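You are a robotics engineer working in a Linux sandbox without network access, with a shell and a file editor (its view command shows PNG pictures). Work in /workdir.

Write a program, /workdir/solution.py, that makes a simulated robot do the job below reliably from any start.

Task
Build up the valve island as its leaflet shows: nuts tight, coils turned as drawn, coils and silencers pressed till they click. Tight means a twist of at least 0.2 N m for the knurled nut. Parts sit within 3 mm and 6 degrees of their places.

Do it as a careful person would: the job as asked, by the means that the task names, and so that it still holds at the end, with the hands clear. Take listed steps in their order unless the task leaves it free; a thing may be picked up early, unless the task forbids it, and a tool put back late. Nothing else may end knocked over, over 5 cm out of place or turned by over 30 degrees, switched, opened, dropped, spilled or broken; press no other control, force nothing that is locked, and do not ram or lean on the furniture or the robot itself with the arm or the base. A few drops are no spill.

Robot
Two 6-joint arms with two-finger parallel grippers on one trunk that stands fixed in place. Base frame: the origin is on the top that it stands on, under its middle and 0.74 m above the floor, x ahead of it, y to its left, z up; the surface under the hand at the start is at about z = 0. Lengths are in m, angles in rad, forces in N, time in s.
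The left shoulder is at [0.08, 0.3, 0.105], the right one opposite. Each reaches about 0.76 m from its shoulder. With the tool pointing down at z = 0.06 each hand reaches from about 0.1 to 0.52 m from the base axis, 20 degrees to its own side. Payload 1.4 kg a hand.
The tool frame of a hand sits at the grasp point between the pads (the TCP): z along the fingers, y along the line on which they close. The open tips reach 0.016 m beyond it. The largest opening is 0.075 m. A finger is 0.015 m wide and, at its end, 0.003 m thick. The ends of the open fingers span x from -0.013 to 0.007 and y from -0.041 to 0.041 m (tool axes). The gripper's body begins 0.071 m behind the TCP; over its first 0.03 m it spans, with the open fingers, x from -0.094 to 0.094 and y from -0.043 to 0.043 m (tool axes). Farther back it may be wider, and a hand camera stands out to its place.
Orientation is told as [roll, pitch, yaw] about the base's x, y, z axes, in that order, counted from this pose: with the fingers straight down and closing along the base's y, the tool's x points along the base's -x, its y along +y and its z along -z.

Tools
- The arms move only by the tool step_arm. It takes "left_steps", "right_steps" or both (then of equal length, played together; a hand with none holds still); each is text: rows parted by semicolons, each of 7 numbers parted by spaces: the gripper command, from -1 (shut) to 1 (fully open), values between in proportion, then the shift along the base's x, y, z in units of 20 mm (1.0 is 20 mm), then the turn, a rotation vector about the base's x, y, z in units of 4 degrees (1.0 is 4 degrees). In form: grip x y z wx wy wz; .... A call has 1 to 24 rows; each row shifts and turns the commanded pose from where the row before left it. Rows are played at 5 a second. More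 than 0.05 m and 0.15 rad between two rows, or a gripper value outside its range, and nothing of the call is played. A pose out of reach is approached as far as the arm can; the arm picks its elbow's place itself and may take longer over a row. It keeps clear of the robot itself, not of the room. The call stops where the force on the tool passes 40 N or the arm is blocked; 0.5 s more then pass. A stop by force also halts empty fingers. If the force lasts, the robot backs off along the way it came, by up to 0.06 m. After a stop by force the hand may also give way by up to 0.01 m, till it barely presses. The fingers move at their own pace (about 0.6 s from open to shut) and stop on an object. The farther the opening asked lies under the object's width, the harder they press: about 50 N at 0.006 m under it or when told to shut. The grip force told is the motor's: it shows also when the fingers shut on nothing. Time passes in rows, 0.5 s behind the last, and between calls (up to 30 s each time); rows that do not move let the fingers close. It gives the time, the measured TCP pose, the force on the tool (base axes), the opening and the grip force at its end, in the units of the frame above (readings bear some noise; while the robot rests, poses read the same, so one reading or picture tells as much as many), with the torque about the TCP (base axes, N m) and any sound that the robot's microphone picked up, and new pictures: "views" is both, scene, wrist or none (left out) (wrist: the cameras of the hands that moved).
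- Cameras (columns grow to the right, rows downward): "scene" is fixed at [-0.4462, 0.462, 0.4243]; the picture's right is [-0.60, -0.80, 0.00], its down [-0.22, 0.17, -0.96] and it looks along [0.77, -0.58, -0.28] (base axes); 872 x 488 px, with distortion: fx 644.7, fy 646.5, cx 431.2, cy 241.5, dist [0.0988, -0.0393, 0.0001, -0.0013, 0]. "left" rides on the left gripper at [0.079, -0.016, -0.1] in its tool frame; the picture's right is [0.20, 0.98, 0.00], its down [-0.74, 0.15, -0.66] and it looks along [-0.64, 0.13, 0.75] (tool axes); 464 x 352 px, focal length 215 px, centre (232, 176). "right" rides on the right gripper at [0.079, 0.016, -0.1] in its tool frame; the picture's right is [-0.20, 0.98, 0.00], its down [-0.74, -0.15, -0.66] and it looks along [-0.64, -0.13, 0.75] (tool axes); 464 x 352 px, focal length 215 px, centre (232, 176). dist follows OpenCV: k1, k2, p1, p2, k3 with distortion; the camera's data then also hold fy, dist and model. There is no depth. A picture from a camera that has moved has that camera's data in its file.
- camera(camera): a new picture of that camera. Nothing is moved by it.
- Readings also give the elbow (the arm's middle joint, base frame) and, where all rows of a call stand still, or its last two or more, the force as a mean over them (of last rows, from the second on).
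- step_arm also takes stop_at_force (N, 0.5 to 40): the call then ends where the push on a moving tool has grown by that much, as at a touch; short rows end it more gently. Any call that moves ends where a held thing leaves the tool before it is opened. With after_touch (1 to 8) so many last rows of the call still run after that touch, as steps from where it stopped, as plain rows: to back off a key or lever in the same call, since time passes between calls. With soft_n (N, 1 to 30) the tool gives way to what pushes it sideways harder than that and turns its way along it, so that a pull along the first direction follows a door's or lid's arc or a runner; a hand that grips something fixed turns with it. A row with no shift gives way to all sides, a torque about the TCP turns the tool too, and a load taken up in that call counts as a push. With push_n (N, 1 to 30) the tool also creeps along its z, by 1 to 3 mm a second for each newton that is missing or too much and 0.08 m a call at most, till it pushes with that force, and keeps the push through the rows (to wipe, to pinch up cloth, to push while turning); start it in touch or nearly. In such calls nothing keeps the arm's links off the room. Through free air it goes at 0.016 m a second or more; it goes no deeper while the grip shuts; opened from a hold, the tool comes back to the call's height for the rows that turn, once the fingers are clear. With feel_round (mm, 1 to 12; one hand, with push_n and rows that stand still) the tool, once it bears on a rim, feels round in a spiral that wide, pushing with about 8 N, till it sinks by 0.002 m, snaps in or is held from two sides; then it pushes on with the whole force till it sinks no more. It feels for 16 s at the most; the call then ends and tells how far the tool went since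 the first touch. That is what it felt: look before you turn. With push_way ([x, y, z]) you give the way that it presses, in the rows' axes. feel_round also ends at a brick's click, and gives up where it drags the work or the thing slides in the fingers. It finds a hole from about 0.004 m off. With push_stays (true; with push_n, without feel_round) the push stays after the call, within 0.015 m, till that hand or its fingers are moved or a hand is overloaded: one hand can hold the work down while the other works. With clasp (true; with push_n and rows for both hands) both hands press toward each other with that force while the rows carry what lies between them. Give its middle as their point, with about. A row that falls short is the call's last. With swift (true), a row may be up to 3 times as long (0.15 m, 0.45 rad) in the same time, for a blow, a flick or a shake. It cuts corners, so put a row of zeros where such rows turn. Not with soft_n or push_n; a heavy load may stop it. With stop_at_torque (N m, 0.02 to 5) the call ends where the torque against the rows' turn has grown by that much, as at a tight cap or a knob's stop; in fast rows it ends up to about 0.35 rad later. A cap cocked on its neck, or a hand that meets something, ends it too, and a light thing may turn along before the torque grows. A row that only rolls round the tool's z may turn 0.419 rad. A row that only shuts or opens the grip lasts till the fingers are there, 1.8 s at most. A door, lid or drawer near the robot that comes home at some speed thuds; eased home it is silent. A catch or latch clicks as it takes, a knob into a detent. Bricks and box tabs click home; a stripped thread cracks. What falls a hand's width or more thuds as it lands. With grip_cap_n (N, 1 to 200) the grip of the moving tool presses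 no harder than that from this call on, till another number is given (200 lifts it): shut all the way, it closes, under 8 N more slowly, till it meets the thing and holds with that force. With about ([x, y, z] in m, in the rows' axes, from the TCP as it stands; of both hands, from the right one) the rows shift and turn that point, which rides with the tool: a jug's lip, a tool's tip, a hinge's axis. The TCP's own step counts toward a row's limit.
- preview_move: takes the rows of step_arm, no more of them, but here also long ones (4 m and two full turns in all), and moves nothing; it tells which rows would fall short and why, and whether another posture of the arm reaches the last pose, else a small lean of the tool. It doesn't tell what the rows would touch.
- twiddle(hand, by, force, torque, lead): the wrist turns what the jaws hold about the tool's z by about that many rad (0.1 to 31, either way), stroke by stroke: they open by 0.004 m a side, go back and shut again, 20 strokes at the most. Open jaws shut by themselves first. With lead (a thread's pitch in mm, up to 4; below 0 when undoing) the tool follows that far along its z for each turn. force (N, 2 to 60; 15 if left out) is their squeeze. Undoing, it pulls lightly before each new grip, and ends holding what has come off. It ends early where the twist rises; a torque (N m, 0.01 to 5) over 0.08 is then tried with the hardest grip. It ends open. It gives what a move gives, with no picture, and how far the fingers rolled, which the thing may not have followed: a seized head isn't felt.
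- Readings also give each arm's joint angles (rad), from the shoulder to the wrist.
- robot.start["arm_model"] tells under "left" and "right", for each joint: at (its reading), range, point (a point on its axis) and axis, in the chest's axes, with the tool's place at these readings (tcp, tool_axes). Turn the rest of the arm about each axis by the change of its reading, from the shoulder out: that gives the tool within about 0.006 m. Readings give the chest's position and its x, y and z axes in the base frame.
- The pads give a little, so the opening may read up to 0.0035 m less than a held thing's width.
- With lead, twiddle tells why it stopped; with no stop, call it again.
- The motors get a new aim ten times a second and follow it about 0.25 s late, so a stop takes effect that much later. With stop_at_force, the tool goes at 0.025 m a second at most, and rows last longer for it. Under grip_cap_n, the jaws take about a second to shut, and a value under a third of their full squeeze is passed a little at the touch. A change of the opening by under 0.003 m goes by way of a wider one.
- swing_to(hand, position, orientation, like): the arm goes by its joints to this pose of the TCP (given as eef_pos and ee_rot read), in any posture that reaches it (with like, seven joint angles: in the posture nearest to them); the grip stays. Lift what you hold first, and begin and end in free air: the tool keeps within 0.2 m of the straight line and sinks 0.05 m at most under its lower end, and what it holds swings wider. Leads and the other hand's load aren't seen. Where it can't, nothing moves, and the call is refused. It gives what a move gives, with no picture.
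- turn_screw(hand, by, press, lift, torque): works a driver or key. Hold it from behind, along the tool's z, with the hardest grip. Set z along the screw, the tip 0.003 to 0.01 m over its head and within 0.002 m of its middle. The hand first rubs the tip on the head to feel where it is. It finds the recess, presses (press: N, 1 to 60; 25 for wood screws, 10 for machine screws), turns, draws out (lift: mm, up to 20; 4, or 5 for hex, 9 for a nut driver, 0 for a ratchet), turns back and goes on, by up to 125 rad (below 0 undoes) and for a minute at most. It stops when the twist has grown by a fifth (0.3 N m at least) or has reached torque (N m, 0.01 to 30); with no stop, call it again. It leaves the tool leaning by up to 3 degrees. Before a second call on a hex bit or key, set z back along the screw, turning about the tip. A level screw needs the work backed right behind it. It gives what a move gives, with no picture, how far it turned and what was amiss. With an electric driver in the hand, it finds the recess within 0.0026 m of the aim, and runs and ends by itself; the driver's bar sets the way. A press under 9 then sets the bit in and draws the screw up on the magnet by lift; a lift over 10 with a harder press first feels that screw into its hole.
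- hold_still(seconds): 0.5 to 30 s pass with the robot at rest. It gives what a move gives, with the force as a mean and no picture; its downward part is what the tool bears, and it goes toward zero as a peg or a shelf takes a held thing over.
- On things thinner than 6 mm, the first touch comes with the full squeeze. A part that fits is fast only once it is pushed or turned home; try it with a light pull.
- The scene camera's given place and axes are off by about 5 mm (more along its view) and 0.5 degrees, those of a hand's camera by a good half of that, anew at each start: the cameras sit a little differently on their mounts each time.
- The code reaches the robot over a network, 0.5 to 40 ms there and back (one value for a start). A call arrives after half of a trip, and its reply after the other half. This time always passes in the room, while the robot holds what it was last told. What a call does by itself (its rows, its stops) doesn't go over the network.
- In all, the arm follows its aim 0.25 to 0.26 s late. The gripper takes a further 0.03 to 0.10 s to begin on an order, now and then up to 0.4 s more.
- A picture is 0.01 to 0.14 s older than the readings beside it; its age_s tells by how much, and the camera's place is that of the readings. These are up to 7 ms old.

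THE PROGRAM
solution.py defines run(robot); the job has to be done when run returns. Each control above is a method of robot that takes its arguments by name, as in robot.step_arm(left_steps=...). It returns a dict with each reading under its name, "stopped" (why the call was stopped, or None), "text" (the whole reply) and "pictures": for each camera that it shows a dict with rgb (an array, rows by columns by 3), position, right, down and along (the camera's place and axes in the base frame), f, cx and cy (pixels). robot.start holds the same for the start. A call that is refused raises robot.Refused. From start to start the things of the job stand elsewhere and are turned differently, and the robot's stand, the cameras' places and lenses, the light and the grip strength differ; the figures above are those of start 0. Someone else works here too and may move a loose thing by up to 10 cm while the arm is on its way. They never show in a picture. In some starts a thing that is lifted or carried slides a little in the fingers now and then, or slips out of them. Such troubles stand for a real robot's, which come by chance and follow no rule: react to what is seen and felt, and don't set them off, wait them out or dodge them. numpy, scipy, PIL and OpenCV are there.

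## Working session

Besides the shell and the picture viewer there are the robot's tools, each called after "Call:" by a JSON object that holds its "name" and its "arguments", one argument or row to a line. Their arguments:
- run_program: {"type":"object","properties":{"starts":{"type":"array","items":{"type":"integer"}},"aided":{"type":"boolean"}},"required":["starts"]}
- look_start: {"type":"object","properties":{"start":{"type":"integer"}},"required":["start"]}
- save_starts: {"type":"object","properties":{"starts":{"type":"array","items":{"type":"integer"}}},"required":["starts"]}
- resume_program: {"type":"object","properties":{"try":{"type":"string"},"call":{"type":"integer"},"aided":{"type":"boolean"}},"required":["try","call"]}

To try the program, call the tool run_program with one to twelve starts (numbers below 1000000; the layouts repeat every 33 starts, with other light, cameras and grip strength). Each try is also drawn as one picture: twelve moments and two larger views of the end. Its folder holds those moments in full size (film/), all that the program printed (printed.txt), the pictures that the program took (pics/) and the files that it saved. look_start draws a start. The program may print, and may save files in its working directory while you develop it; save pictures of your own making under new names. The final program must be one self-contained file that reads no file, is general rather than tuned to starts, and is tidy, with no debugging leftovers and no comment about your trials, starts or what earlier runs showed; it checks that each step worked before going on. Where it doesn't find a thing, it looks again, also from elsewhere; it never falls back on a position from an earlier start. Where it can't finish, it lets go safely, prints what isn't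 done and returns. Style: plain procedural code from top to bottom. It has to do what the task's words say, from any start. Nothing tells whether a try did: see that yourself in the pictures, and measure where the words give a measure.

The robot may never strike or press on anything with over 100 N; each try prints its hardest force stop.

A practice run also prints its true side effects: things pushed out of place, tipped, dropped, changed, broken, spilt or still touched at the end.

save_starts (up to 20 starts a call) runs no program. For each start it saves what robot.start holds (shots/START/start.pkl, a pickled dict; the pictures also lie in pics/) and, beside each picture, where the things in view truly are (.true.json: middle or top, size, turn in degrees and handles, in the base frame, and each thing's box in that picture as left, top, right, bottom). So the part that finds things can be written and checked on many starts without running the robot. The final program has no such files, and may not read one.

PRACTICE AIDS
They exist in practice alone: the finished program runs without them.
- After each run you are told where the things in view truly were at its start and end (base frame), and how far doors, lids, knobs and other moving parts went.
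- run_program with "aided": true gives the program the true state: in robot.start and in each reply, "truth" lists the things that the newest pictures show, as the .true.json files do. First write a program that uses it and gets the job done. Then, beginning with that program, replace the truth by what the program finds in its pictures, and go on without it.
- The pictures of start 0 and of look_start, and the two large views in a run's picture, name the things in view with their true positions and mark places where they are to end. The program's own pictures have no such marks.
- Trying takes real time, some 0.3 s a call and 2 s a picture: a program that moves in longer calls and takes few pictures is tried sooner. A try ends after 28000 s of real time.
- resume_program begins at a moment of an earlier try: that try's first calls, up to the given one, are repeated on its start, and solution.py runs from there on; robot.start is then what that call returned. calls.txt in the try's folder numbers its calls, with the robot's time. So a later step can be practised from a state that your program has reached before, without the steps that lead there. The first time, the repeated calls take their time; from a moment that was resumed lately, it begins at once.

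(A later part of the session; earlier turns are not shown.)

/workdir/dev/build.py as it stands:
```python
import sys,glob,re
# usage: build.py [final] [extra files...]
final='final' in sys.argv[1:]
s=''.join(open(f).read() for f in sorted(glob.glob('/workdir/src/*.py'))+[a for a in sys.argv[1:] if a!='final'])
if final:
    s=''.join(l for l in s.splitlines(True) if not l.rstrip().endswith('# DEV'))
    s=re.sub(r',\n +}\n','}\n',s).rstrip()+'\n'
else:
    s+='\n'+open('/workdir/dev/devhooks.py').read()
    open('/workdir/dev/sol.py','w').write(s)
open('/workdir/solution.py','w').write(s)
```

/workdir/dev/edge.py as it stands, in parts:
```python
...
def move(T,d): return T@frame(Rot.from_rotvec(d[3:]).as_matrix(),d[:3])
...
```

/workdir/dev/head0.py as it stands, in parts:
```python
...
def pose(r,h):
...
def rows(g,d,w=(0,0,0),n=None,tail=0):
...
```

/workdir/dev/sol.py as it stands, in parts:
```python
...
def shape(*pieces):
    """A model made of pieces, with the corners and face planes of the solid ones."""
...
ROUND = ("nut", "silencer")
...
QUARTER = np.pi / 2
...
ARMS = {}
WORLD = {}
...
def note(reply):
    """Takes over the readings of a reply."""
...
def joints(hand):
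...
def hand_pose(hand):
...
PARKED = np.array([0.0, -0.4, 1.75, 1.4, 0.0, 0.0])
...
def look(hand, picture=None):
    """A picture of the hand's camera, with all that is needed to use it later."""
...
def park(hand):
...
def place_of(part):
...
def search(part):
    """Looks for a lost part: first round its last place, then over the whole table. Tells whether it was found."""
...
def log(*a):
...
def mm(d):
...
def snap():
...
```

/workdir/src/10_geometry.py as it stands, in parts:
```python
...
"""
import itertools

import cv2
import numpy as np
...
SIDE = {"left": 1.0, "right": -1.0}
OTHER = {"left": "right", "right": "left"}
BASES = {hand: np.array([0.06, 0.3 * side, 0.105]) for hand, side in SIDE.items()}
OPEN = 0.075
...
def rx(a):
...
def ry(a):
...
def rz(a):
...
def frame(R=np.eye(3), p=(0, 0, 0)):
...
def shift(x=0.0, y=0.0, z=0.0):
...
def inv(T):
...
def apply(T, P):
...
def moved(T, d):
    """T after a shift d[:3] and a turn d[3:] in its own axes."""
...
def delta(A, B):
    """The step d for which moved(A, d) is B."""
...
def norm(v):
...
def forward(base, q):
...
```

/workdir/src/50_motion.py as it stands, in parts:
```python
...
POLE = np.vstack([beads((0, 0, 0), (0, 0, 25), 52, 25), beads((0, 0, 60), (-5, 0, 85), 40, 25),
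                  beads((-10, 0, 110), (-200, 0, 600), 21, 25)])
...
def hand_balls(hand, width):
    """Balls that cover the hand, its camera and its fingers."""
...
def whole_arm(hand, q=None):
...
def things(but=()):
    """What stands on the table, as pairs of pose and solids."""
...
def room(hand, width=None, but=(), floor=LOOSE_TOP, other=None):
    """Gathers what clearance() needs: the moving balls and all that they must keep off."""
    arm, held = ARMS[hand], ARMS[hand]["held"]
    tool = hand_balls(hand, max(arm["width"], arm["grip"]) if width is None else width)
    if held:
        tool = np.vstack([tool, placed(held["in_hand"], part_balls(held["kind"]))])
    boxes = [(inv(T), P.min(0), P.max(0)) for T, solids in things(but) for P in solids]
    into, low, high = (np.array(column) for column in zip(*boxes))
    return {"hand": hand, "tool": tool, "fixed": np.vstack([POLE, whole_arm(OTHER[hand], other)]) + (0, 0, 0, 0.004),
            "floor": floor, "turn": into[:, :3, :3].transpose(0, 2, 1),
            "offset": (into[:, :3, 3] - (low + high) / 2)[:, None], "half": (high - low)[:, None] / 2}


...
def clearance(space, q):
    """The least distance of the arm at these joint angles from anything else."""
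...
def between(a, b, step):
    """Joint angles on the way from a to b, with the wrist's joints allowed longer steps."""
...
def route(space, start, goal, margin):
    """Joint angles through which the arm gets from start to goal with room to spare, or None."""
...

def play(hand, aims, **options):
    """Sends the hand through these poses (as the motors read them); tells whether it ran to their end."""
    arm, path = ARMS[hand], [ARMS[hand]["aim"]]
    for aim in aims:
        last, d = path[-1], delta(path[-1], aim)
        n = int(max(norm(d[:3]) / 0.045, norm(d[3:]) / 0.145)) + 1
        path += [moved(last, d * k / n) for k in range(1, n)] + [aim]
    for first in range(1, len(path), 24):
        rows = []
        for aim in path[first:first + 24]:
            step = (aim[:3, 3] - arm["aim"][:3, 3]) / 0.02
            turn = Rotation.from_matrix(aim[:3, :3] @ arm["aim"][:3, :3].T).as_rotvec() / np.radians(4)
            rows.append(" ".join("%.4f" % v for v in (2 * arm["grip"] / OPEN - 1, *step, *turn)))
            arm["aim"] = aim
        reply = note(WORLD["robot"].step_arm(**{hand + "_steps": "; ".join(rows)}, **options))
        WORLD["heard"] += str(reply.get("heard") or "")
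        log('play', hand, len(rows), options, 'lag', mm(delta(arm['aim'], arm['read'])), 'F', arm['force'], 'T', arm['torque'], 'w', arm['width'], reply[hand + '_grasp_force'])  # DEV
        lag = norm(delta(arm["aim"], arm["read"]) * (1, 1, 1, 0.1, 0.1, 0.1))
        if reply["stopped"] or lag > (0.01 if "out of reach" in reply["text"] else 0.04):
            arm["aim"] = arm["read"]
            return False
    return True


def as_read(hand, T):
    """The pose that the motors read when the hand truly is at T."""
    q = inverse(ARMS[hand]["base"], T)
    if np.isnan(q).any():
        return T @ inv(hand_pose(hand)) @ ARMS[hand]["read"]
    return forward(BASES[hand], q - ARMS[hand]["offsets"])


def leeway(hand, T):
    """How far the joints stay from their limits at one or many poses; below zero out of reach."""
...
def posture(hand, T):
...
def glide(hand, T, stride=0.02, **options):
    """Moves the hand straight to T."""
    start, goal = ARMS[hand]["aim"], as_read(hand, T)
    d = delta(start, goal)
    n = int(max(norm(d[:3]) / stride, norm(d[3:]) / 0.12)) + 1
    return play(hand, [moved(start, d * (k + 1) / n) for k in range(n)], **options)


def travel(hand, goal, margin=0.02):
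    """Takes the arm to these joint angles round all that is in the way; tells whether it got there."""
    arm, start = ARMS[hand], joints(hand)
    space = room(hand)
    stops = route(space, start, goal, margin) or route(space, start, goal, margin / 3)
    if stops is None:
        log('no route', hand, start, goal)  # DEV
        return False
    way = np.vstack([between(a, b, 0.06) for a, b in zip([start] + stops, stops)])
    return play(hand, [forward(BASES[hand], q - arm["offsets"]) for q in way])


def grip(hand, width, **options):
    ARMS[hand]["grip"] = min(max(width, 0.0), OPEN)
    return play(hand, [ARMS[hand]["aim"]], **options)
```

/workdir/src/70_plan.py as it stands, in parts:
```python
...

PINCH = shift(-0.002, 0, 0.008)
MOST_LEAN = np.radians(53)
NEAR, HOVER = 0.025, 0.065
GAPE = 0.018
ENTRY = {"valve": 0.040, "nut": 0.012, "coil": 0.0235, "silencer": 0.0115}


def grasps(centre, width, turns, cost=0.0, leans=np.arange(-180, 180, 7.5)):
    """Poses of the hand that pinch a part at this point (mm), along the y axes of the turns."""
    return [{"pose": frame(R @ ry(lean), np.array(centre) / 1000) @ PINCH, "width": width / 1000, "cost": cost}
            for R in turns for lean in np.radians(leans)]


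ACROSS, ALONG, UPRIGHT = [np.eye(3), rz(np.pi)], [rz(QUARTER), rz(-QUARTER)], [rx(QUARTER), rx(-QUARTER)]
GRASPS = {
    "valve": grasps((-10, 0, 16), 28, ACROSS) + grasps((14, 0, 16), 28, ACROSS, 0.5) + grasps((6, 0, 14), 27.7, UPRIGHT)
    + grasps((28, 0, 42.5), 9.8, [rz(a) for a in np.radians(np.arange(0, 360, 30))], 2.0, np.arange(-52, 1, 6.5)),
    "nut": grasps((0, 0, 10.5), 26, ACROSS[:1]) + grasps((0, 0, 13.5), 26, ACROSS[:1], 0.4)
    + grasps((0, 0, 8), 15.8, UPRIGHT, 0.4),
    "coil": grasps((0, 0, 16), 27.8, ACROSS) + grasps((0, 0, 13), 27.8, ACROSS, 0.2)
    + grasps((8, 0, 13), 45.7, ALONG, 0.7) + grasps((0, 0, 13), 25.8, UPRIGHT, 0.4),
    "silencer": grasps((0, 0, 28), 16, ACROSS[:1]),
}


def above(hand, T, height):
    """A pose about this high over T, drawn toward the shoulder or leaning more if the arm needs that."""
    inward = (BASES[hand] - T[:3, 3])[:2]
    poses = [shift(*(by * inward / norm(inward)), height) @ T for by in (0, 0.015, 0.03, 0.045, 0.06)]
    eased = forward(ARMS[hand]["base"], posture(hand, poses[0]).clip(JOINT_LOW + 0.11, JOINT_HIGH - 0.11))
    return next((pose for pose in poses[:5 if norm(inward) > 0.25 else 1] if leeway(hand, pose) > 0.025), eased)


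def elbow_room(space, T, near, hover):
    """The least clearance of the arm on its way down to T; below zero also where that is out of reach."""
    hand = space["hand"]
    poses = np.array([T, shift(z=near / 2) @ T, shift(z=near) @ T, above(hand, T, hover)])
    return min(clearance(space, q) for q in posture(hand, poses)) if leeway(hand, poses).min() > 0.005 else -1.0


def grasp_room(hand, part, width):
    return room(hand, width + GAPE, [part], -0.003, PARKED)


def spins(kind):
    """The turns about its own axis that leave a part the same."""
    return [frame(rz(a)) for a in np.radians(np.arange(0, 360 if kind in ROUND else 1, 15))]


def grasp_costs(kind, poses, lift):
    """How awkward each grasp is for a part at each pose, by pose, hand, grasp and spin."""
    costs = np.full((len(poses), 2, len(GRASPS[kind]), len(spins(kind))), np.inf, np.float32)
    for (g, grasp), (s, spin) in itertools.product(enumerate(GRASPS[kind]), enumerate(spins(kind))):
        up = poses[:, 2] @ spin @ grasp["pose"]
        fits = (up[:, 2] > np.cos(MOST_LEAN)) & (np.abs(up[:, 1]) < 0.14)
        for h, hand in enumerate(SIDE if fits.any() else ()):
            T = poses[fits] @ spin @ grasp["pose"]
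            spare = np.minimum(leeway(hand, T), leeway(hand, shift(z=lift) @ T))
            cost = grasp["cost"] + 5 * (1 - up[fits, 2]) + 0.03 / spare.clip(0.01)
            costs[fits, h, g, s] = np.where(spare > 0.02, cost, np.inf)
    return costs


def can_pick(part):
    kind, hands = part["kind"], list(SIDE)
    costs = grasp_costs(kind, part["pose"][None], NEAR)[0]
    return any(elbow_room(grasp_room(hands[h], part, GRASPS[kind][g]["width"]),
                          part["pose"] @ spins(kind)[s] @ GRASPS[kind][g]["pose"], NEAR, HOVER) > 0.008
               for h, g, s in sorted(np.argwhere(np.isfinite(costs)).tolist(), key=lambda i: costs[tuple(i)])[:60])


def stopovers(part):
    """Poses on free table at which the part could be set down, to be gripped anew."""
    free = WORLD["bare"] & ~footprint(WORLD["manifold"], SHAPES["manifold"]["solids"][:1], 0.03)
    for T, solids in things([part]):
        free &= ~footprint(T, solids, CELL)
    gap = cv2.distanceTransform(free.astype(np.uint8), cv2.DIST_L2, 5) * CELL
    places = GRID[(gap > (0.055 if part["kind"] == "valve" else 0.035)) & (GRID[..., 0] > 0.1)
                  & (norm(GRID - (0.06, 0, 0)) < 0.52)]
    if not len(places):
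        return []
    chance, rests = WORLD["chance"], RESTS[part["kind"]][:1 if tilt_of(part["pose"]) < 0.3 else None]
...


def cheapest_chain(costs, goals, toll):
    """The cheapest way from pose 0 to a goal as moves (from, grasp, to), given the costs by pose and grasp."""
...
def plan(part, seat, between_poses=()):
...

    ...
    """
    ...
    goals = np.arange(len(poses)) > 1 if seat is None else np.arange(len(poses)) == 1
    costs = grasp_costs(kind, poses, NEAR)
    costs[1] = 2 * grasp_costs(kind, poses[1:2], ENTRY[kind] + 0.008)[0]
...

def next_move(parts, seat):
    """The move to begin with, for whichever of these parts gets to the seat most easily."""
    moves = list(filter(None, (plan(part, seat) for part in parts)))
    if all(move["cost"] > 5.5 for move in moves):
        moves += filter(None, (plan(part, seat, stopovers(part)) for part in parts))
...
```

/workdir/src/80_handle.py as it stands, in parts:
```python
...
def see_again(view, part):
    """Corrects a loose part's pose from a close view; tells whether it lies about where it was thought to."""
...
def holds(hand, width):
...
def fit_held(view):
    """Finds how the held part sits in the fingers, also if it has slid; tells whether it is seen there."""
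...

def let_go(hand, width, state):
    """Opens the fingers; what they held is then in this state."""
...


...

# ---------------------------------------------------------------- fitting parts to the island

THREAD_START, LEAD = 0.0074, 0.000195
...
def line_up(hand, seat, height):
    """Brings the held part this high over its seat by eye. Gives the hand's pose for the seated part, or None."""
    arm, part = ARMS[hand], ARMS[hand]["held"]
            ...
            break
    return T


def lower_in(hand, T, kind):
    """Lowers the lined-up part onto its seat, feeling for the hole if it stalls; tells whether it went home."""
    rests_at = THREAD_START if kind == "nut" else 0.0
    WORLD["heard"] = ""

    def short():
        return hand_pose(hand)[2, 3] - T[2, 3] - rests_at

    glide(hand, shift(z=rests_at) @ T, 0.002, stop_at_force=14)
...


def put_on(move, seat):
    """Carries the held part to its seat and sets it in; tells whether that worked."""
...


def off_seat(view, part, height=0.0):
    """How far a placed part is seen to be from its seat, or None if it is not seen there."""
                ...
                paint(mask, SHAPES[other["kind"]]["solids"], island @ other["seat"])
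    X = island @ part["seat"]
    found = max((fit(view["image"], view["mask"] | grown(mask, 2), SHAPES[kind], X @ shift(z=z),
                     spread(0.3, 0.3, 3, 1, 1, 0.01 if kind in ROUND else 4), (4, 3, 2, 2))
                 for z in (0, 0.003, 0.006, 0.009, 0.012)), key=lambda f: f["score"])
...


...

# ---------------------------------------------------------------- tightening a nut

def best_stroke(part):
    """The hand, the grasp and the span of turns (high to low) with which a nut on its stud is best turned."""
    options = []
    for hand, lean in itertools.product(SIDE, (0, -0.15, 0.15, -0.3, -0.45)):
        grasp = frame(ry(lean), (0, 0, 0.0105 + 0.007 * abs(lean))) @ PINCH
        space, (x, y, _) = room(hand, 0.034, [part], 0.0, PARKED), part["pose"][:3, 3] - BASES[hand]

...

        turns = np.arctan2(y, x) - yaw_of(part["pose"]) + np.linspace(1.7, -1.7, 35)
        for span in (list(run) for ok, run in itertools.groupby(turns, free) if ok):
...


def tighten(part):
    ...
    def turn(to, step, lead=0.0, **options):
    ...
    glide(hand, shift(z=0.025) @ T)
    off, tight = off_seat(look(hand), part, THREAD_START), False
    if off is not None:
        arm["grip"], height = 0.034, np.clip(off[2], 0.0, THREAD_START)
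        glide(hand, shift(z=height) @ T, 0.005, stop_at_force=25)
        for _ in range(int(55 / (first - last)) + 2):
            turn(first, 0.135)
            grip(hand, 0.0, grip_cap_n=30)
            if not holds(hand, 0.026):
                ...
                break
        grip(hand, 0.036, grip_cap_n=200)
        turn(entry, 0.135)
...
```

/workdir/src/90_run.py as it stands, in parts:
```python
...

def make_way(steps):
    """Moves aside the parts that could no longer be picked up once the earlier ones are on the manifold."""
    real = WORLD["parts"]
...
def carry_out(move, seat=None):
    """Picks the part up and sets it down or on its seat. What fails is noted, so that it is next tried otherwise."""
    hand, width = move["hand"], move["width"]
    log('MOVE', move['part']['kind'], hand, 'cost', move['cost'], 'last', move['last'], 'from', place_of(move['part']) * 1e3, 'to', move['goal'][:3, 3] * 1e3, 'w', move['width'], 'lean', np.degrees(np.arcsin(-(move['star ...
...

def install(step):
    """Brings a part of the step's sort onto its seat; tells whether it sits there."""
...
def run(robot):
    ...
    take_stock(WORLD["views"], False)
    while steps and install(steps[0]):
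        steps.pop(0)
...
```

View /tmp/m.png

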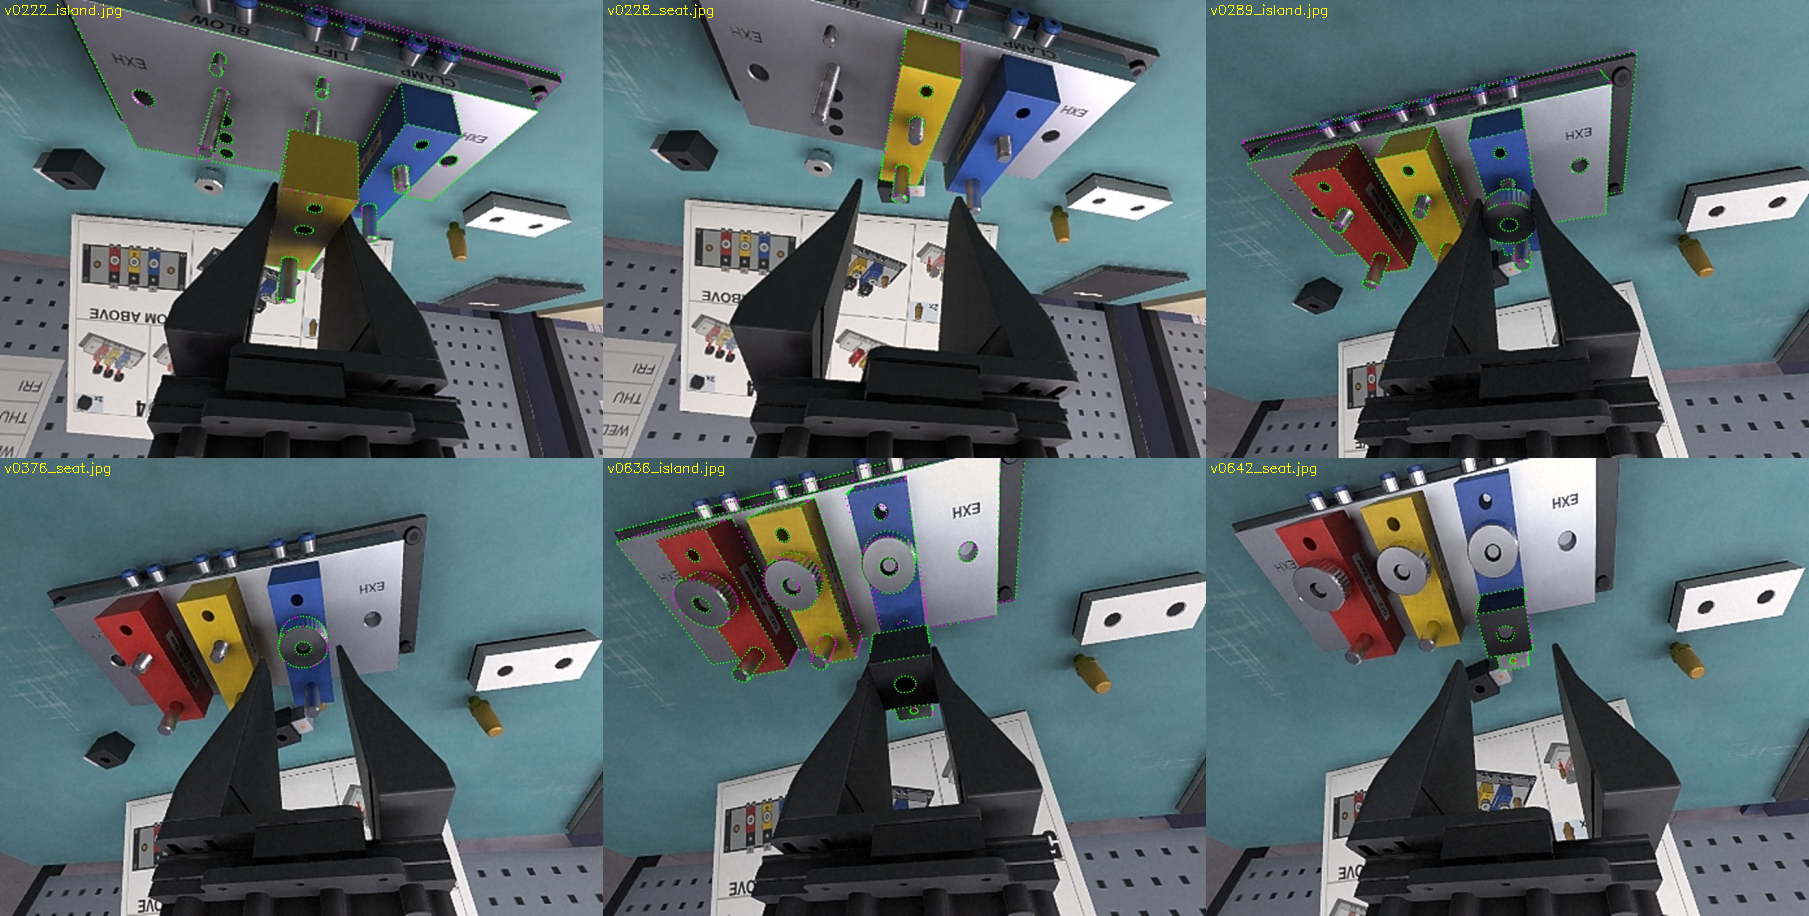

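```bash
cd /workdir && python3 - <<'E'
p='src/50_motion.py';s=open(p).read()
a=s.index('def play(');b=s.index('def as_read')
s=s[:a]+'''def rows(hand, path, opening):
    """The steps from pose to pose of a path, as the robot takes them."""
    steps = [(2 * opening / OPEN - 1, *(b[:3, 3] - a[:3, 3]) / 0.02,
              *Rotation.from_matrix(b[:3, :3] @ a[:3, :3].T).as_rotvec() / np.radians(4)) for a, b in zip(path, path[1:])]
    return {hand + "_steps": "; ".join(" ".join("%.4f" % v for v in step) for step in steps)}


def play(hand, aims, **options):
    """Sends the hand through these poses (as the motors read them); tells whether it ran to their end."""
    arm, path = ARMS[hand], [ARMS[hand]["aim"]]
    for aim in aims:
        last, d = path[-1], delta(path[-1], aim)
        n = int(max(norm(d[:3]) / 0.045, norm(d[3:]) / 0.145)) + 1
        path += [moved(last, d * k / n) for k in range(1, n)] + [aim]
    for first in range(0, len(path) - 1, 24):
        stretch = path[first:first + 25]
        reply = note(WORLD["robot"].step_arm(**rows(hand, stretch, arm["grip"]), **options))
        arm["aim"] = stretch[-1]
        WORLD["heard"] += str(reply.get("heard") or "")
        log('play', hand, len(stretch) - 1, options, 'lag', mm(delta(arm['aim'], arm['read'])), 'F', arm['force'], 'T', arm['torque'], 'w', arm['width'], reply[hand + '_grasp_force'])  # DEV
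        lag = norm(delta(arm["aim"], arm["read"]) * (1, 1, 1, 0.1, 0.1, 0.1))
        if reply["stopped"] or "out of reach" in reply["text"] or lag > 0.03:
            arm["aim"] = arm["read"]
            if reply["stopped"] or lag > 0.008:
                return False
    return True


'''+s[b:]
s=s.replace('''    return play(hand, [moved(start, d * (k + 1) / n) for k in range(n)], **options)
''','''    return play(hand, [moved(start, d * (k + 1) / n) for k in range(n)], **options)


def come_to_rest(hand):
    """In free air the hand rests about where it is told to; this corrects the record of that after a push."""
    arm = ARMS[hand]
    arm["aim"] = moved(arm["aim"], 0.6 * delta(arm["aim"], arm["read"]))


def permitted(hand, poses, opening):
    """Asks the robot, which gives its own body a wide berth, whether it would take the hand to these poses."""
    arm = ARMS[hand]
    way = np.linspace(joints(hand), posture(hand, poses[0]), 4)[1:-1] - arm["offsets"]
    path = [arm["aim"]] + [forward(BASES[hand], q) for q in way] + [as_read(hand, T) for T in poses]
    text = WORLD["robot"].preview_move(**rows(hand, path, opening))["text"]
    short = re.search(r"fall short: row ([\\d, ]*\\d).*robot's body", text)
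    return not short or int(short.group(1).split()[-1]) <= len(way)
''')
a=s.index('def travel(');b=s.index('def grip(')
s=s[:a]+'''def travel(hand, goal, margin=0.02):
    """Takes the arm to these joint angles round all that is in the way; tells whether it got there."""
    arm = ARMS[hand]
    for _ in range(2):
        space, start = room(hand), joints(hand)
        stops = route(space, start, goal, margin) or route(space, start, goal, margin / 3)
        if stops is None:
            log('NO ROUTE', hand, start, goal)  # DEV
            return False
        way = np.vstack([between(a, b, 0.06) for a, b in zip([start] + stops, stops)])
        if play(hand, [forward(BASES[hand], q - arm["offsets"]) for q in way]):
            come_to_rest(hand)
            return True
        if arm["held"] and arm["width"] < 0.003:
            break
        margin += 0.02
    return False


'''+s[b:]
s=s.replace('''"fixed": np.vstack([POLE, whole_arm(OTHER[hand], other)]) + (0, 0, 0, 0.004),
            "floor": floor, ''','''"opening": width, "floor": floor,
            "fixed": np.vstack([POLE + (0, 0, 0, 0.004), whole_arm(OTHER[hand], other) + (0, 0, 0, 0.014)]),
            ''')
s=s.replace('''    boxes = [(inv(T), P.min(0), P.max(0)) for T, solids in things(but) for P in solids]
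''','''    boxes = [(inv(T), P.min(0), P.max(0)) for T, solids in things(but) for P in solids]
''')
open(p,'w').write(s)
p='src/10_geometry.py';s=open(p).read()
s=s.replace('import itertools\n','import itertools\nimport re\n')
open(p,'w').write(s)

p='src/70_plan.py';s=open(p).read()
a=s.index('PINCH =');b=s.index('def above(')
s=s[:a]+'''PINCH = shift(-0.002, 0, 0.008)
MOST_LEAN = np.radians(53)
ENTRY = {"valve": 0.040, "nut": 0.012, "coil": 0.0235, "silencer": 0.0115}


def grasps(centre, width, turns, cost=0.0, gape=18, leans=np.arange(-180, 180, 7.5)):
    """Poses of the hand that pinch a part at this point (mm), along the y axes of the turns."""
    return [{"pose": frame(R @ ry(lean), np.array(centre) / 1000) @ PINCH, "width": width / 1000,
             "opening": (width + gape) / 1000, "cost": cost} for R in turns for lean in np.radians(leans)]


ACROSS, ALONG, UPRIGHT = [np.eye(3), rz(np.pi)], [rz(QUARTER), rz(-QUARTER)], [rx(QUARTER), rx(-QUARTER)]
ALL_ROUND = [rz(a) for a in np.radians(np.arange(0, 360, 30))]
GRASPS = {
    "valve": [*grasps((-10, 0, 16), 28, ACROSS), *grasps((14, 0, 16), 28, ACROSS, 0.5, 12),
              *grasps((6, 0, 14), 27.7, UPRIGHT), *grasps((28, 0, 42.5), 9.8, ALL_ROUND, 2.0, 18, np.arange(-52, 40, 6.5))],
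    "nut": [*grasps((0, 0, 11.5), 26, ACROSS[:1]), *grasps((0, 0, 14), 26, ACROSS[:1], 0.5, 10),
            *grasps((0, 0, 8), 15.8, UPRIGHT, 0.4)],
    "coil": [*grasps((0, 0, 16), 27.8, ACROSS), *grasps((0, 0, 13), 27.8, ACROSS, 0.4, 12),
             *grasps((8, 0, 13), 45.7, ALONG, 0.7), *grasps((0, 0, 13), 25.8, UPRIGHT, 0.4)],
    "silencer": [*grasps((0, 0, 28), 16, ACROSS[:1]), *grasps((-5, 0, 28), 16, ACROSS[:1], 0.6, 12)],
}


def heights(kind, pose):
    """How far a part at this pose must be lifted straight up, and how far before it is carried off."""
    return (ENTRY[kind] + 0.008, ENTRY[kind] + 0.028) if on_island(pose) else (0.025, 0.065)


def on_island(pose):
    return np.all(np.abs(apply(inv(WORLD["manifold"]), pose[:3, 3])[:2]) < (0.048, 0.114))


'''+s[b:]
a=s.index('def elbow_room(');b=s.index('def stopovers(')
s=s[:a]+'''def elbow_room(space, T, near, hover):
    """The least clearance of the arm on its way down to T; below zero also where the arm would not go there."""
    hand = space["hand"]
    poses = np.array([above(hand, T, hover), shift(z=near) @ T, shift(z=near / 2) @ T, T])
    if leeway(hand, poses).min() < 0.005:
        return -1.0
    gap = min(clearance(space, q) for q in posture(hand, poses))
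    by_the_body = T[0, 3] < 0.22 and abs(T[1, 3]) < 0.52
    return -1.0 if gap > 0 and by_the_body and not permitted(hand, poses, space["opening"]) else gap


def grasp_room(hand, part, grasp):
    return room(hand, grasp["opening"], [part], -0.02, PARKED)


def spins(kind):
    """The turns about its own axis that leave a part the same."""
    return np.array([frame(rz(a)) for a in np.radians(np.arange(0, 360 if kind in ROUND else 1, 10))])


def grasp_costs(kind, poses, lift):
    """How awkward each grasp is for a part at each pose, by pose, hand, grasp and spin."""
    spun, balls = poses[:, None] @ spins(kind), hand_balls("left", 0.03)
    costs = np.full((len(poses), 2, len(GRASPS[kind]), spun.shape[1]), np.inf, np.float32)
    for g, grasp in enumerate(GRASPS[kind]):
        up = spun[:, :, 2] @ grasp["pose"]
        fits = (up[..., 2] > np.cos(MOST_LEAN)) & (np.abs(up[..., 1]) < 0.14)
        fits[fits] = (up[fits][:, ::2] @ balls[:, ::2].T - balls[:, 3]).min(1) + up[fits][:, 3] > 0.0005
        for h, hand in enumerate(SIDE if fits.any() else ()):
            T = spun[fits] @ grasp["pose"]
            spare = np.minimum(leeway(hand, T), leeway(hand, shift(z=lift) @ T))
            cost = grasp["cost"] + 5 * (1 - T[:, 2, 2]) + 0.03 / spare.clip(0.01)
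            costs[:, h, g][fits] = np.where(spare > 0.02, cost, np.inf)
    return costs


def can_pick(part):
    kind, hands = part["kind"], list(SIDE)
    near, hover = heights(kind, part["pose"])
    costs = grasp_costs(kind, part["pose"][None], near)[0]
    return any(elbow_room(grasp_room(hands[h], part, GRASPS[kind][g]),
                          part["pose"] @ spins(kind)[s] @ GRASPS[kind][g]["pose"], near, hover) > 0.008
               for h, g, s in np.argwhere(costs < 1.5))


'''+s[b:]
a=s.index('    costs = grasp_costs(kind, poses, NEAR)');b=s.index('def next_move(')
s=s[:a]+'''    costs = grasp_costs(kind, poses, heights(kind, poses[0])[0])
    costs[1] = 2 * grasp_costs(kind, poses[1:2], heights(kind, poses[1])[0])[0]
    costs = costs.reshape(len(poses), -1, costs.shape[-1])
    useful = np.flatnonzero(np.isfinite(costs).any(axis=(0, 2)))
    costs, checked, turns = costs[:, useful], set(), spins(kind)
    least = costs.min(2)
    for _ in range(2000 if len(useful) else 0):
        total, chain = cheapest_chain(least, goals, TOLL[kind])
        if not np.isfinite(total):
            break
        moves, known = [], len(checked)
        for start, g, goal in chain:
            hand, grasp = hands[useful[g] // len(GRASPS[kind])], GRASPS[kind][useful[g] % len(GRASPS[kind])]
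            ends = []
            for p in (start, goal):
                s = costs[p, g].argmin()
                ends.append(poses[p] @ turns[s])
                if (p, g, s) not in checked:
                    checked.add((p, g, s))
                    T = ends[-1] @ grasp["pose"]
                    gap = elbow_room(grasp_room(hand, part, grasp), T, *heights(kind, poses[p])) + 0.008 * (p == 1)
                    costs[p, g, s] += max(0.0, 0.006 / (gap - 0.002) - 0.6) if gap > 0.004 + 0.006 * (p == 1) else np.inf
                    costs[p, g, s] += sum(h == hand and norm(delta(T, F) * (20, 20, 20, 1, 1, 1)) < 0.4
                                          for h, F in WORLD["failed"])
                    least[p, g] = costs[p, g].min()
            moves.append({"part": part, "hand": hand, "grasp": grasp, "start": ends[0], "goal": ends[1],
                          "last": goal == 1, "cost": total})
        if len(checked) == known:
            return moves[0]
    return None


'''+s[b:]
s=s.replace('if all(move["cost"] > 5.5 for move in moves):','if all(move["cost"] > 2 * TOLL[move["part"]["kind"]] + 0.6 for move in moves):')
s=s.replace('ENTRY = {','TOLL = {"valve": 2.0, "nut": 2.0, "coil": 2.0, "silencer": 4.0}\nENTRY = {')
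open(p,'w').write(s)

p='src/80_handle.py';s=open(p).read()
a=s.index('def let_go(');b=s.index('# ---------------------------------------------------------------- fitting parts')
s=s[:a]+'''def let_go(hand, state):
    """Opens the fingers; what they held is then in this state."""
    part, ARMS[hand]["held"] = ARMS[hand]["held"], None
    part.update(state=state, pose=hand_pose(hand) @ part["in_hand"])
    grip(hand, part["grasp"]["opening"])


def still_held(hand):
    """Tells whether a part is in the fingers; if it has slipped out, its place is unknown."""
    if ARMS[hand]["held"] and ARMS[hand]["width"] < 0.003:
        log('  SLIPPED', hand_pose(hand)[:3, 3] * 1e3)  # DEV
        let_go(hand, "lost")
    return ARMS[hand]["held"] is not None


def rise(hand, T, near, hover):
    """Lifts the hand from wherever it is over T, first straight up."""
    here = hand_pose(hand)
    low = shift(z=max(0.0, T[2, 3] + near - here[2, 3])) @ here
    high = above(hand, low, max(0.0, T[2, 3] + hover - low[2, 3]))
    for goal, stride in ((low, 0.008), (high, 0.02)):
        if not np.isnan(goal).any() and glide(hand, goal, stride):
            come_to_rest(hand)


def fly_over(hand, T, height):
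    goal = above(hand, T, height)
    return leeway(hand, goal) > 0 and park(OTHER[hand]) and travel(hand, posture(hand, goal))


def push(hand, force, count, **options):
    """Presses straight down with this force for so many rows."""
    play(hand, [ARMS[hand]["aim"]] * count, push_n=force, push_way=[0, 0, -1], **options)
    ARMS[hand]["aim"] = ARMS[hand]["read"]


def pick(hand, part, grasp):
    """Picks a part up, looking again on the way down; tells whether the hand has it."""
    arm, (near, hover) = ARMS[hand], heights(part["kind"], part["pose"])
    arm["grip"], T = grasp["opening"], part["pose"] @ grasp["pose"]
    if not fly_over(hand, T, hover):
        return False
    for height in (near, 0.0, 0.0, None):
        if not see_again(look(hand), part):
            part["state"] = "lost"
            break
        T = part["pose"] @ grasp["pose"]
        off = delta(hand_pose(hand), T)
        if norm(off[:3]) < (0.0045 if height is None else 0.0018):
            grip(hand, 0.0, grip_cap_n=200)
            if holds(hand, grasp["width"]):
                in_hand = moved(np.eye(4), off * (1, 0, 1, 0, 1, 0)) @ inv(grasp["pose"])
                part.update(state="held", grasp=grasp, in_hand=in_hand, gripped=in_hand)
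                arm["held"] = part
            else:
                grip(hand, grasp["opening"])
            break
        if norm(off[:3]) < 0.01:
            come_to_rest(hand)
        if (height is None or elbow_room(grasp_room(hand, part, grasp), T, near, hover) < 0
                or not glide(hand, shift(z=height) @ T, 0.008, stop_at_force=25)):
            break
    rise(hand, T, near, hover)
    return still_held(hand)


def set_down(hand, pose):
    """Stands the held part on the table at this pose; tells whether that worked."""
    part = ARMS[hand]["held"]
    near, hover = heights(part["kind"], pose)
    arrived = fly_over(hand, pose @ inv(part["in_hand"]), hover)
    if not still_held(hand) or not arrived:
        return False
    fit_held(look(hand))
    T = pose @ inv(part["in_hand"])
    if glide(hand, shift(z=near) @ T, 0.01) and glide(hand, shift(z=0.002) @ T, 0.005, stop_at_force=20):
        push(hand, 4, 6)
    if still_held(hand):
        log('  down', mm(delta(T, hand_pose(hand))), ARMS[hand]['force'])  # DEV
        let_go(hand, "loose")
        part["pose"] = pose
    rise(hand, T, near, hover)
    return part["state"] == "loose"


'''+s[b:]
s=s.replace('''Gives the hand's pose for the seated part, or None."""''','''Gives the aim for the seated part and the way to go."""''')
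s=s.replace('''            break
    return T


def lower_in(hand, T, kind):''','''            break
    return T, height - error[2]


def lower_in(hand, kind, T, way):''')
s=s.replace('''    WORLD["heard"] = ""

    def short():
        return hand_pose(hand)[2, 3] - T[2, 3] - rests_at
''','''    WORLD["heard"], home = "", hand_pose(hand)[2, 3] - way + rests_at

    def short():
        return hand_pose(hand)[2, 3] - home
''')
a=s.index('def put_on(');b=s.index('def off_seat')
s=s[:a]+'''def put_on(hand, pose, seat):
    """Carries the held part to its seat and sets it in at this pose; tells whether that worked."""
    part = ARMS[hand]["held"]
    near, hover = heights(part["kind"], pose)
    arrived = fly_over(hand, pose @ inv(part["in_hand"]), hover)
    if not still_held(hand) or not arrived or not fit_held(look(hand)):
        return False
    for _ in range(3):
        T = pose @ inv(part["in_hand"])
        glide(hand, shift(z=near) @ T, 0.01)
        lined_up = line_up(hand, inv(WORLD["manifold"]) @ pose, ENTRY[part["kind"]] + 0.004)
        if lined_up and lower_in(hand, part["kind"], *lined_up):
            let_go(hand, "placed")
            part.update(seat=seat, pose=WORLD["manifold"] @ seat)
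        rise(hand, T, near, hover)
        if not still_held(hand) or not lined_up:
            break
    return part["state"] == "placed"


'''+s[b:]
s=s.replace('''    X = island @ part["seat"]
''','''    X = island @ part["seat"]
    view["seat height"] = (camera @ X)[2, 3]
''')
s=s.replace('(0, 0, 0.0105 + 0.007 * abs(lean))','(0, 0, 0.012 + 0.006 * abs(lean))')
s=s.replace('0.034','STROKE_OPENING').replace('grip(hand, 0.036, grip_cap_n=200)','grip(hand, STROKE_OPENING, grip_cap_n=200)')
s=s.replace('''tightening a nut

''','''tightening a nut

STROKE_OPENING = 0.036


''')
s=s.replace('''    off, tight = off_seat(look(hand), part, THREAD_START), False
    if off is not None:
''','''    come_to_rest(hand)
    view = look(hand)
    off, tight = off_seat(view, part, THREAD_START), False
    axis = shift(z=view["seat height"] - axis[2, 3]) @ axis
    T = axis @ frame(rz(entry)) @ grasp
    if off is not None:
''')
s=s.replace('''            turn(first, 0.135)
            grip(hand, 0.0, grip_cap_n=30)''','''            if not turn(first, 0.14, stop_at_torque=0.6):
                break
            grip(hand, 0.0, grip_cap_n=30)''').replace('0.135','0.14').replace('np.linspace(1.7, -1.7, 35)','np.linspace(1.65, -1.65, 34)')
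open(p,'w').write(s)

p='src/90_run.py';s=open(p).read()
a=s.index('    hand, width = move["hand"], move["width"]');b=s.index('def install')
s=s[:a]+'''    hand, part, grasp = move["hand"], move["part"], move["grasp"]
    log('MOVE', part['kind'], hand, 'cost', move['cost'], 'last', move['last'], 'from', place_of(part) * 1e3, 'to', move['goal'][:3, 3] * 1e3, 'w', grasp['opening'], 'lean', np.degrees(np.arcsin(-(move['start'] @ grasp['pose'])[2, 0]))); snap()  # DEV
    part["pose"] = move["start"]
    if not pick(hand, part, grasp):
        WORLD["failed"].append((hand, move["start"] @ grasp["pose"]))
        log('  PICK FAILED')  # DEV
        return False
    if put_on(hand, move["goal"], seat) if move["last"] else set_down(hand, move["goal"]):
        return True
    log('  PUT FAILED')  # DEV
    if ARMS[hand]["held"]:
        WORLD["failed"].append((hand, move["goal"] @ grasp["pose"]))
        set_down(hand, move["start"])
    return False


'''+s[b:]
s=s.replace('    while steps and','    make_way(steps)\n    while steps and')
open(p,'w').write(s)
E
cat > dev/ev.sh <<'E'
#!/bin/bash
# events of runs
for r in "$@"; do echo "== $r"; grep -E "FAILED|SLI|FELT|NO ROUTE|<step_arm>|Error|real s|FOUND|TWIST|LOST|NOTE" $r/log.txt | grep -v "heard': 'snap'}" | awk '/FOUND/{n++; if(n<=12 && (c==""||c==$1)){c=$1; next}} {print}' | cut -c1-170 | tail -${N:-14}; done
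E
chmod +x dev/ev.sh; python3 dev/build.py
```

```text
(no output)
```

Call:
{"name": "run_program", "arguments": {
  "starts": [0,7,9,1,2,3],
  "aided": true
}}

```text
start 0: the program ran to its end; ended at 1270 s after 711 calls; force stops 0; side effects: none; picture: runs/014_start0/film.png
truly, at the start (base frame, m): blue valve middle [0.151, 0.209, 0.026], turned -176.0 degrees; yellow valve middle [0.127, 0.015, 0.026], turned -170.0 degrees; red valve middle [0.148, -0.151, 0.026], turned 141.0 degrees; knurled nut middle [0.05, -0.14, 0.008], turned -123.0 degrees; solenoid coil middle [0.168, -0.523, 0.013], turned 94.0 degrees; knurled nut middle [0.398, -0.192, 0.008], turned -149.0 degrees; solenoid coil middle [0.405, -0.108, 0.013], turned 16.0 degrees; knurled nut middle [0.229, -0.416, 0.008], turned -19.0 degrees; solenoid coil middle [0.413, -0.322, 0.013], turned -164.0 degrees; silencer middle [0.411, 0.075, 0.022], turned -7.0 degrees; silencer middle [0.353, -0.072, 0.022], turned 30.0 degrees; silencer stand middle [0.365, 0.105, 0.009], turned -90.0 degrees; leaflet middle [0.599, -0.16, 0.133], turned -81.0 degrees; notebook middle [0.64, 0.35, 0.007], turned -82.0 degrees
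truly, at the end (base frame, m): blue valve middle [0.29, -0.07, 0.058], turned -90.0 degrees; yellow valve middle [0.29, -0.12, 0.058], turned -90.0 degrees; red valve middle [0.29, -0.17, 0.058], turned -90.0 degrees; knurled nut middle [0.276, -0.12, 0.068], turned 143.0 degrees; solenoid coil middle [0.326, -0.12, 0.073], turned -90.0 degrees; knurled nut middle [0.276, -0.17, 0.068], turned -126.0 degrees; solenoid coil middle [0.326, -0.17, 0.073], turned -89.0 degrees; knurled nut middle [0.276, -0.07, 0.068], turned 175.0 degrees; solenoid coil middle [0.326, -0.07, 0.073], turned -90.0 degrees; silencer middle [0.29, -0.214, 0.043], turned 58.0 degrees; silencer middle [0.29, -0.026, 0.043], turned 171.0 degrees; silencer stand middle [0.365, 0.105, 0.009], turned -90.0 degrees; leaflet middle [0.599, -0.16, 0.133], turned -81.0 degrees
The valve island is built.

start 7: the program ran to its end; ended at 480 s after 302 calls; force stops 0; side effects: none; picture: runs/014_start7/film.png
truly, at the start (base frame, m): blue valve middle [0.067, 0.464, 0.026], turned 38.0 degrees; yellow valve middle [0.284, 0.641, 0.026], turned 4.0 degrees; red valve middle [0.388, 0.285, 0.026], turned 19.0 degrees; knurled nut middle [0.39, 0.189, 0.008], turned 46.0 degrees; solenoid coil middle [0.377, -0.047, 0.013], turned -67.0 degrees; knurled nut middle [0.238, -0.142, 0.008], turned 114.0 degrees; solenoid coil middle [0.375, 0.064, 0.013], turned -73.0 degrees; knurled nut middle [0.183, -0.097, 0.008], turned -51.0 degrees; solenoid coil middle [0.08, 0.087, 0.013], turned 30.0 degrees; silencer middle [0.158, 0.366, 0.022], turned 108.0 degrees; silencer middle [0.292, 0.382, 0.022], turned 38.0 degrees; leaflet middle [0.552, 0.288, 0.133], turned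 -93.0 degrees; silencer stand middle [0.315, 0.455, 0.009], turned -90.0 degrees
truly, at the end (base frame, m): blue valve middle [0.278, -0.029, 0.014], turned -130.0 degrees; yellow valve middle [0.284, 0.641, 0.026], turned 4.0 degrees; red valve middle [0.388, 0.285, 0.026], turned 19.0 degrees; knurled nut middle [0.39, 0.189, 0.008], turned 46.0 degrees; solenoid coil middle [0.377, -0.047, 0.013], turned -67.0 degrees; knurled nut middle [0.238, -0.142, 0.008], turned 114.0 degrees; solenoid coil middle [0.375, 0.064, 0.013], turned -73.0 degrees; solenoid coil middle [0.08, 0.087, 0.013], turned 30.0 degrees; silencer middle [0.158, 0.366, 0.022], turned 108.0 degrees; silencer middle [0.292, 0.382, 0.022], turned 38.0 degrees; silencer stand middle [0.315, 0.455, 0.009], turned -90.0 degrees; leaflet middle [0.552, 0.288, 0.133], turned -93.0 degrees
Not done: blue valve, yellow valve, red valve, nut of the blue valve, nut of the yellow valve, nut of the red valve, coil of the blue valve, coil of the yellow valve, coil of the red valve, left silencer, right silencer

start 9: the program ran to its end; ended at 1276 s after 3002 calls; force stops 0; side effects: none; picture: runs/014_start9/film.png
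truly, at the start (base frame, m): blue valve middle [0.267, 0.205, 0.026], turned -99.0 degrees; yellow valve middle [0.195, 0.296, 0.026], turned 73.0 degrees; red valve middle [0.394, 0.347, 0.026], turned 171.0 degrees; knurled nut middle [0.379, -0.11, 0.008], turned -50.0 degrees; solenoid coil middle [0.401, -0.181, 0.013], turned -57.0 degrees; knurled nut middle [0.232, -0.239, 0.008], turned -76.0 degrees; solenoid coil middle [0.173, -0.199, 0.013], turned 64.0 degrees; solenoid coil middle [0.191, -0.413, 0.013], turned -109.0 degrees; silencer middle [0.175, 0.041, 0.022], turned 65.0 degrees; silencer middle [0.476, 0.231, 0.022], turned -29.0 degrees; silencer stand middle [0.365, 0.205, 0.009], turned -90.0 degrees; leaflet middle [0.591, -0.126, 0.133], turned -97.0 degrees; notebook middle [0.64, 0.45, 0.007], turned -82.0 degrees
truly, at the end (base frame, m): blue valve middle [0.29, 0.03, 0.058], turned -90.0 degrees; yellow valve middle [0.29, -0.02, 0.058], turned -90.0 degrees; red valve middle [0.29, -0.07, 0.058], turned -90.0 degrees; knurled nut middle [0.276, -0.02, 0.068], turned 120.0 degrees; solenoid coil middle [0.401, -0.181, 0.013], turned -57.0 degrees; knurled nut middle [0.276, 0.03, 0.068], turned 102.0 degrees; solenoid coil middle [0.173, -0.199, 0.013], turned 64.0 degrees; knurled nut middle [0.063, -0.168, 0.008], turned 7.0 degrees; solenoid coil middle [0.191, -0.413, 0.013], turned -109.0 degrees; silencer middle [0.175, 0.041, 0.022], turned 65.0 degrees; silencer middle [0.476, 0.231, 0.022], turned -29.0 degrees; silencer stand middle [0.365, 0.205, 0.009], turned -90.0 degrees; leaflet middle [0.591, -0.126, 0.133], turned -97.0 degrees
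Not done: nut of the red valve, coil of the blue valve, coil of the yellow valve, coil of the red valve, left silencer, right silencer

start 1: the program ran to its end; ended at 1347 s after 787 calls; force stops 0; side effects: none; picture: runs/014_start1/film.png
truly, at the start (base frame, m): yellow valve middle [0.266, 0.568, 0.026], turned 150.0 degrees; red valve middle [0.419, 0.245, 0.026], turned 163.0 degrees; knurled nut middle [0.387, 0.097, 0.008], turned 16.0 degrees; solenoid coil middle [0.169, -0.004, 0.013], turned -46.0 degrees; knurled nut middle [0.187, 0.233, 0.008], turned -105.0 degrees; solenoid coil middle [0.365, -0.003, 0.013], turned 61.0 degrees; knurled nut middle [0.091, 0.0, 0.008], turned -102.0 degrees; solenoid coil middle [0.175, -0.223, 0.013], turned 133.0 degrees; silencer middle [0.178, 0.432, 0.022], turned 28.0 degrees; silencer middle [0.427, 0.423, 0.022], turned 113.0 degrees; silencer stand middle [0.365, 0.405, 0.009], turned -90.0 degrees; leaflet middle [0.578, 0.142, 0.133], turned -89.0 degrees; notebook middle [0.64, 0.65, 0.007], turned -82.0 degrees
truly, at the end (base frame, m): blue valve middle [0.29, 0.23, 0.058], turned -89.0 degrees; yellow valve middle [0.29, 0.18, 0.058], turned -90.0 degrees; red valve middle [0.29, 0.13, 0.058], turned -90.0 degrees; knurled nut middle [0.276, 0.18, 0.068], turned -44.0 degrees; solenoid coil middle [0.326, 0.23, 0.073], turned -90.0 degrees; knurled nut middle [0.276, 0.23, 0.068], turned 34.0 degrees; solenoid coil middle [0.326, 0.18, 0.073], turned -90.0 degrees; knurled nut middle [0.276, 0.13, 0.068], turned -126.0 degrees; solenoid coil middle [0.326, 0.13, 0.073], turned -90.0 degrees; silencer middle [0.29, 0.274, 0.043], turned 38.0 degrees; silencer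 middle [0.29, 0.086, 0.043], turned -148.0 degrees; leaflet middle [0.578, 0.142, 0.133], turned -89.0 degrees
The valve island is built.

start 2: the program ran to its end; ended at 1512 s after 996 calls; force stops 0; side effects: none; picture: runs/014_start2/film.png
truly, at the start (base frame, m): blue valve middle [0.176, 0.43, 0.026], turned -139.0 degrees; yellow valve middle [0.428, 0.243, 0.026], turned -141.0 degrees; red valve middle [0.15, 0.553, 0.026], turned 33.0 degrees; knurled nut middle [0.289, 0.002, 0.008], turned 24.0 degrees; solenoid coil middle [0.216, 0.06, 0.013], turned -158.0 degrees; knurled nut middle [0.194, 0.239, 0.008], turned 10.0 degrees; solenoid coil middle [0.381, -0.016, 0.013], turned -70.0 degrees; knurled nut middle [0.194, 0.166, 0.008], turned 90.0 degrees; silencer middle [0.191, 0.352, 0.022], turned -76.0 degrees; silencer middle [0.407, 0.152, 0.022], turned -31.0 degrees; leaflet middle [0.605, 0.195, 0.133], turned -84.0 degrees; silencer stand middle [0.365, 0.505, 0.009], turned -90.0 degrees
truly, at the end (base frame, m): blue valve middle [0.29, 0.33, 0.058], turned -90.0 degrees; yellow valve middle [0.29, 0.28, 0.058], turned -90.0 degrees; red valve middle [0.29, 0.23, 0.058], turned -90.0 degrees; knurled nut middle [0.276, 0.28, 0.068], turned 104.0 degrees; solenoid coil middle [0.326, 0.33, 0.073], turned -90.0 degrees; knurled nut middle [0.276, 0.23, 0.068], turned 69.0 degrees; solenoid coil middle [0.326, 0.23, 0.073], turned -90.0 degrees; knurled nut middle [0.276, 0.33, 0.068], turned 70.0 degrees; solenoid coil middle [0.326, 0.28, 0.073], turned -90.0 degrees; silencer middle [0.29, 0.374, 0.043], turned -45.0 degrees; silencer middle [0.29, 0.186, 0.043], turned -115.0 degrees; silencer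 stand middle [0.365, 0.505, 0.009], turned -90.0 degrees; leaflet middle [0.605, 0.195, 0.133], turned -84.0 degrees
The valve island is built.

start 3: the program ran to its end; ended at 1731 s after 932 calls; force stops 0; side effects: none; picture: runs/014_start3/film.png
truly, at the start (base frame, m): blue valve middle [0.178, 0.486, 0.026], turned -120.0 degrees; yellow valve middle [0.362, 0.498, 0.026], turned -78.0 degrees; red valve middle [0.158, 0.169, 0.026], turned 55.0 degrees; knurled nut middle [0.359, -0.222, 0.008], turned -151.0 degrees; solenoid coil middle [0.395, 0.301, 0.013], turned -162.0 degrees; solenoid coil middle [0.113, -0.136, 0.013], turned 70.0 degrees; solenoid coil middle [0.209, -0.117, 0.013], turned -168.0 degrees; silencer middle [0.279, 0.425, 0.022], turned 102.0 degrees; silencer middle [0.401, 0.243, 0.022], turned -159.0 degrees; silencer stand middle [0.365, 0.405, 0.009], turned -90.0 degrees; leaflet middle [0.574, 0.245, 0.133], turned -82.0 degrees; notebook middle [0.64, 0.65, 0.007], turned -82.0 degrees
truly, at the end (base frame, m): yellow valve middle [0.29, 0.18, 0.058], turned -90.0 degrees; red valve middle [0.29, 0.13, 0.058], turned -90.0 degrees; knurled nut middle [0.276, 0.13, 0.068], turned -161.0 degrees; solenoid coil middle [0.326, 0.13, 0.073], turned -90.0 degrees; solenoid coil middle [0.326, 0.181, 0.073], turned -91.0 degrees; silencer middle [0.29, 0.086, 0.043], turned -153.0 degrees; leaflet middle [0.574, 0.245, 0.133], turned -82.0 degrees
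The valve island is built.
```

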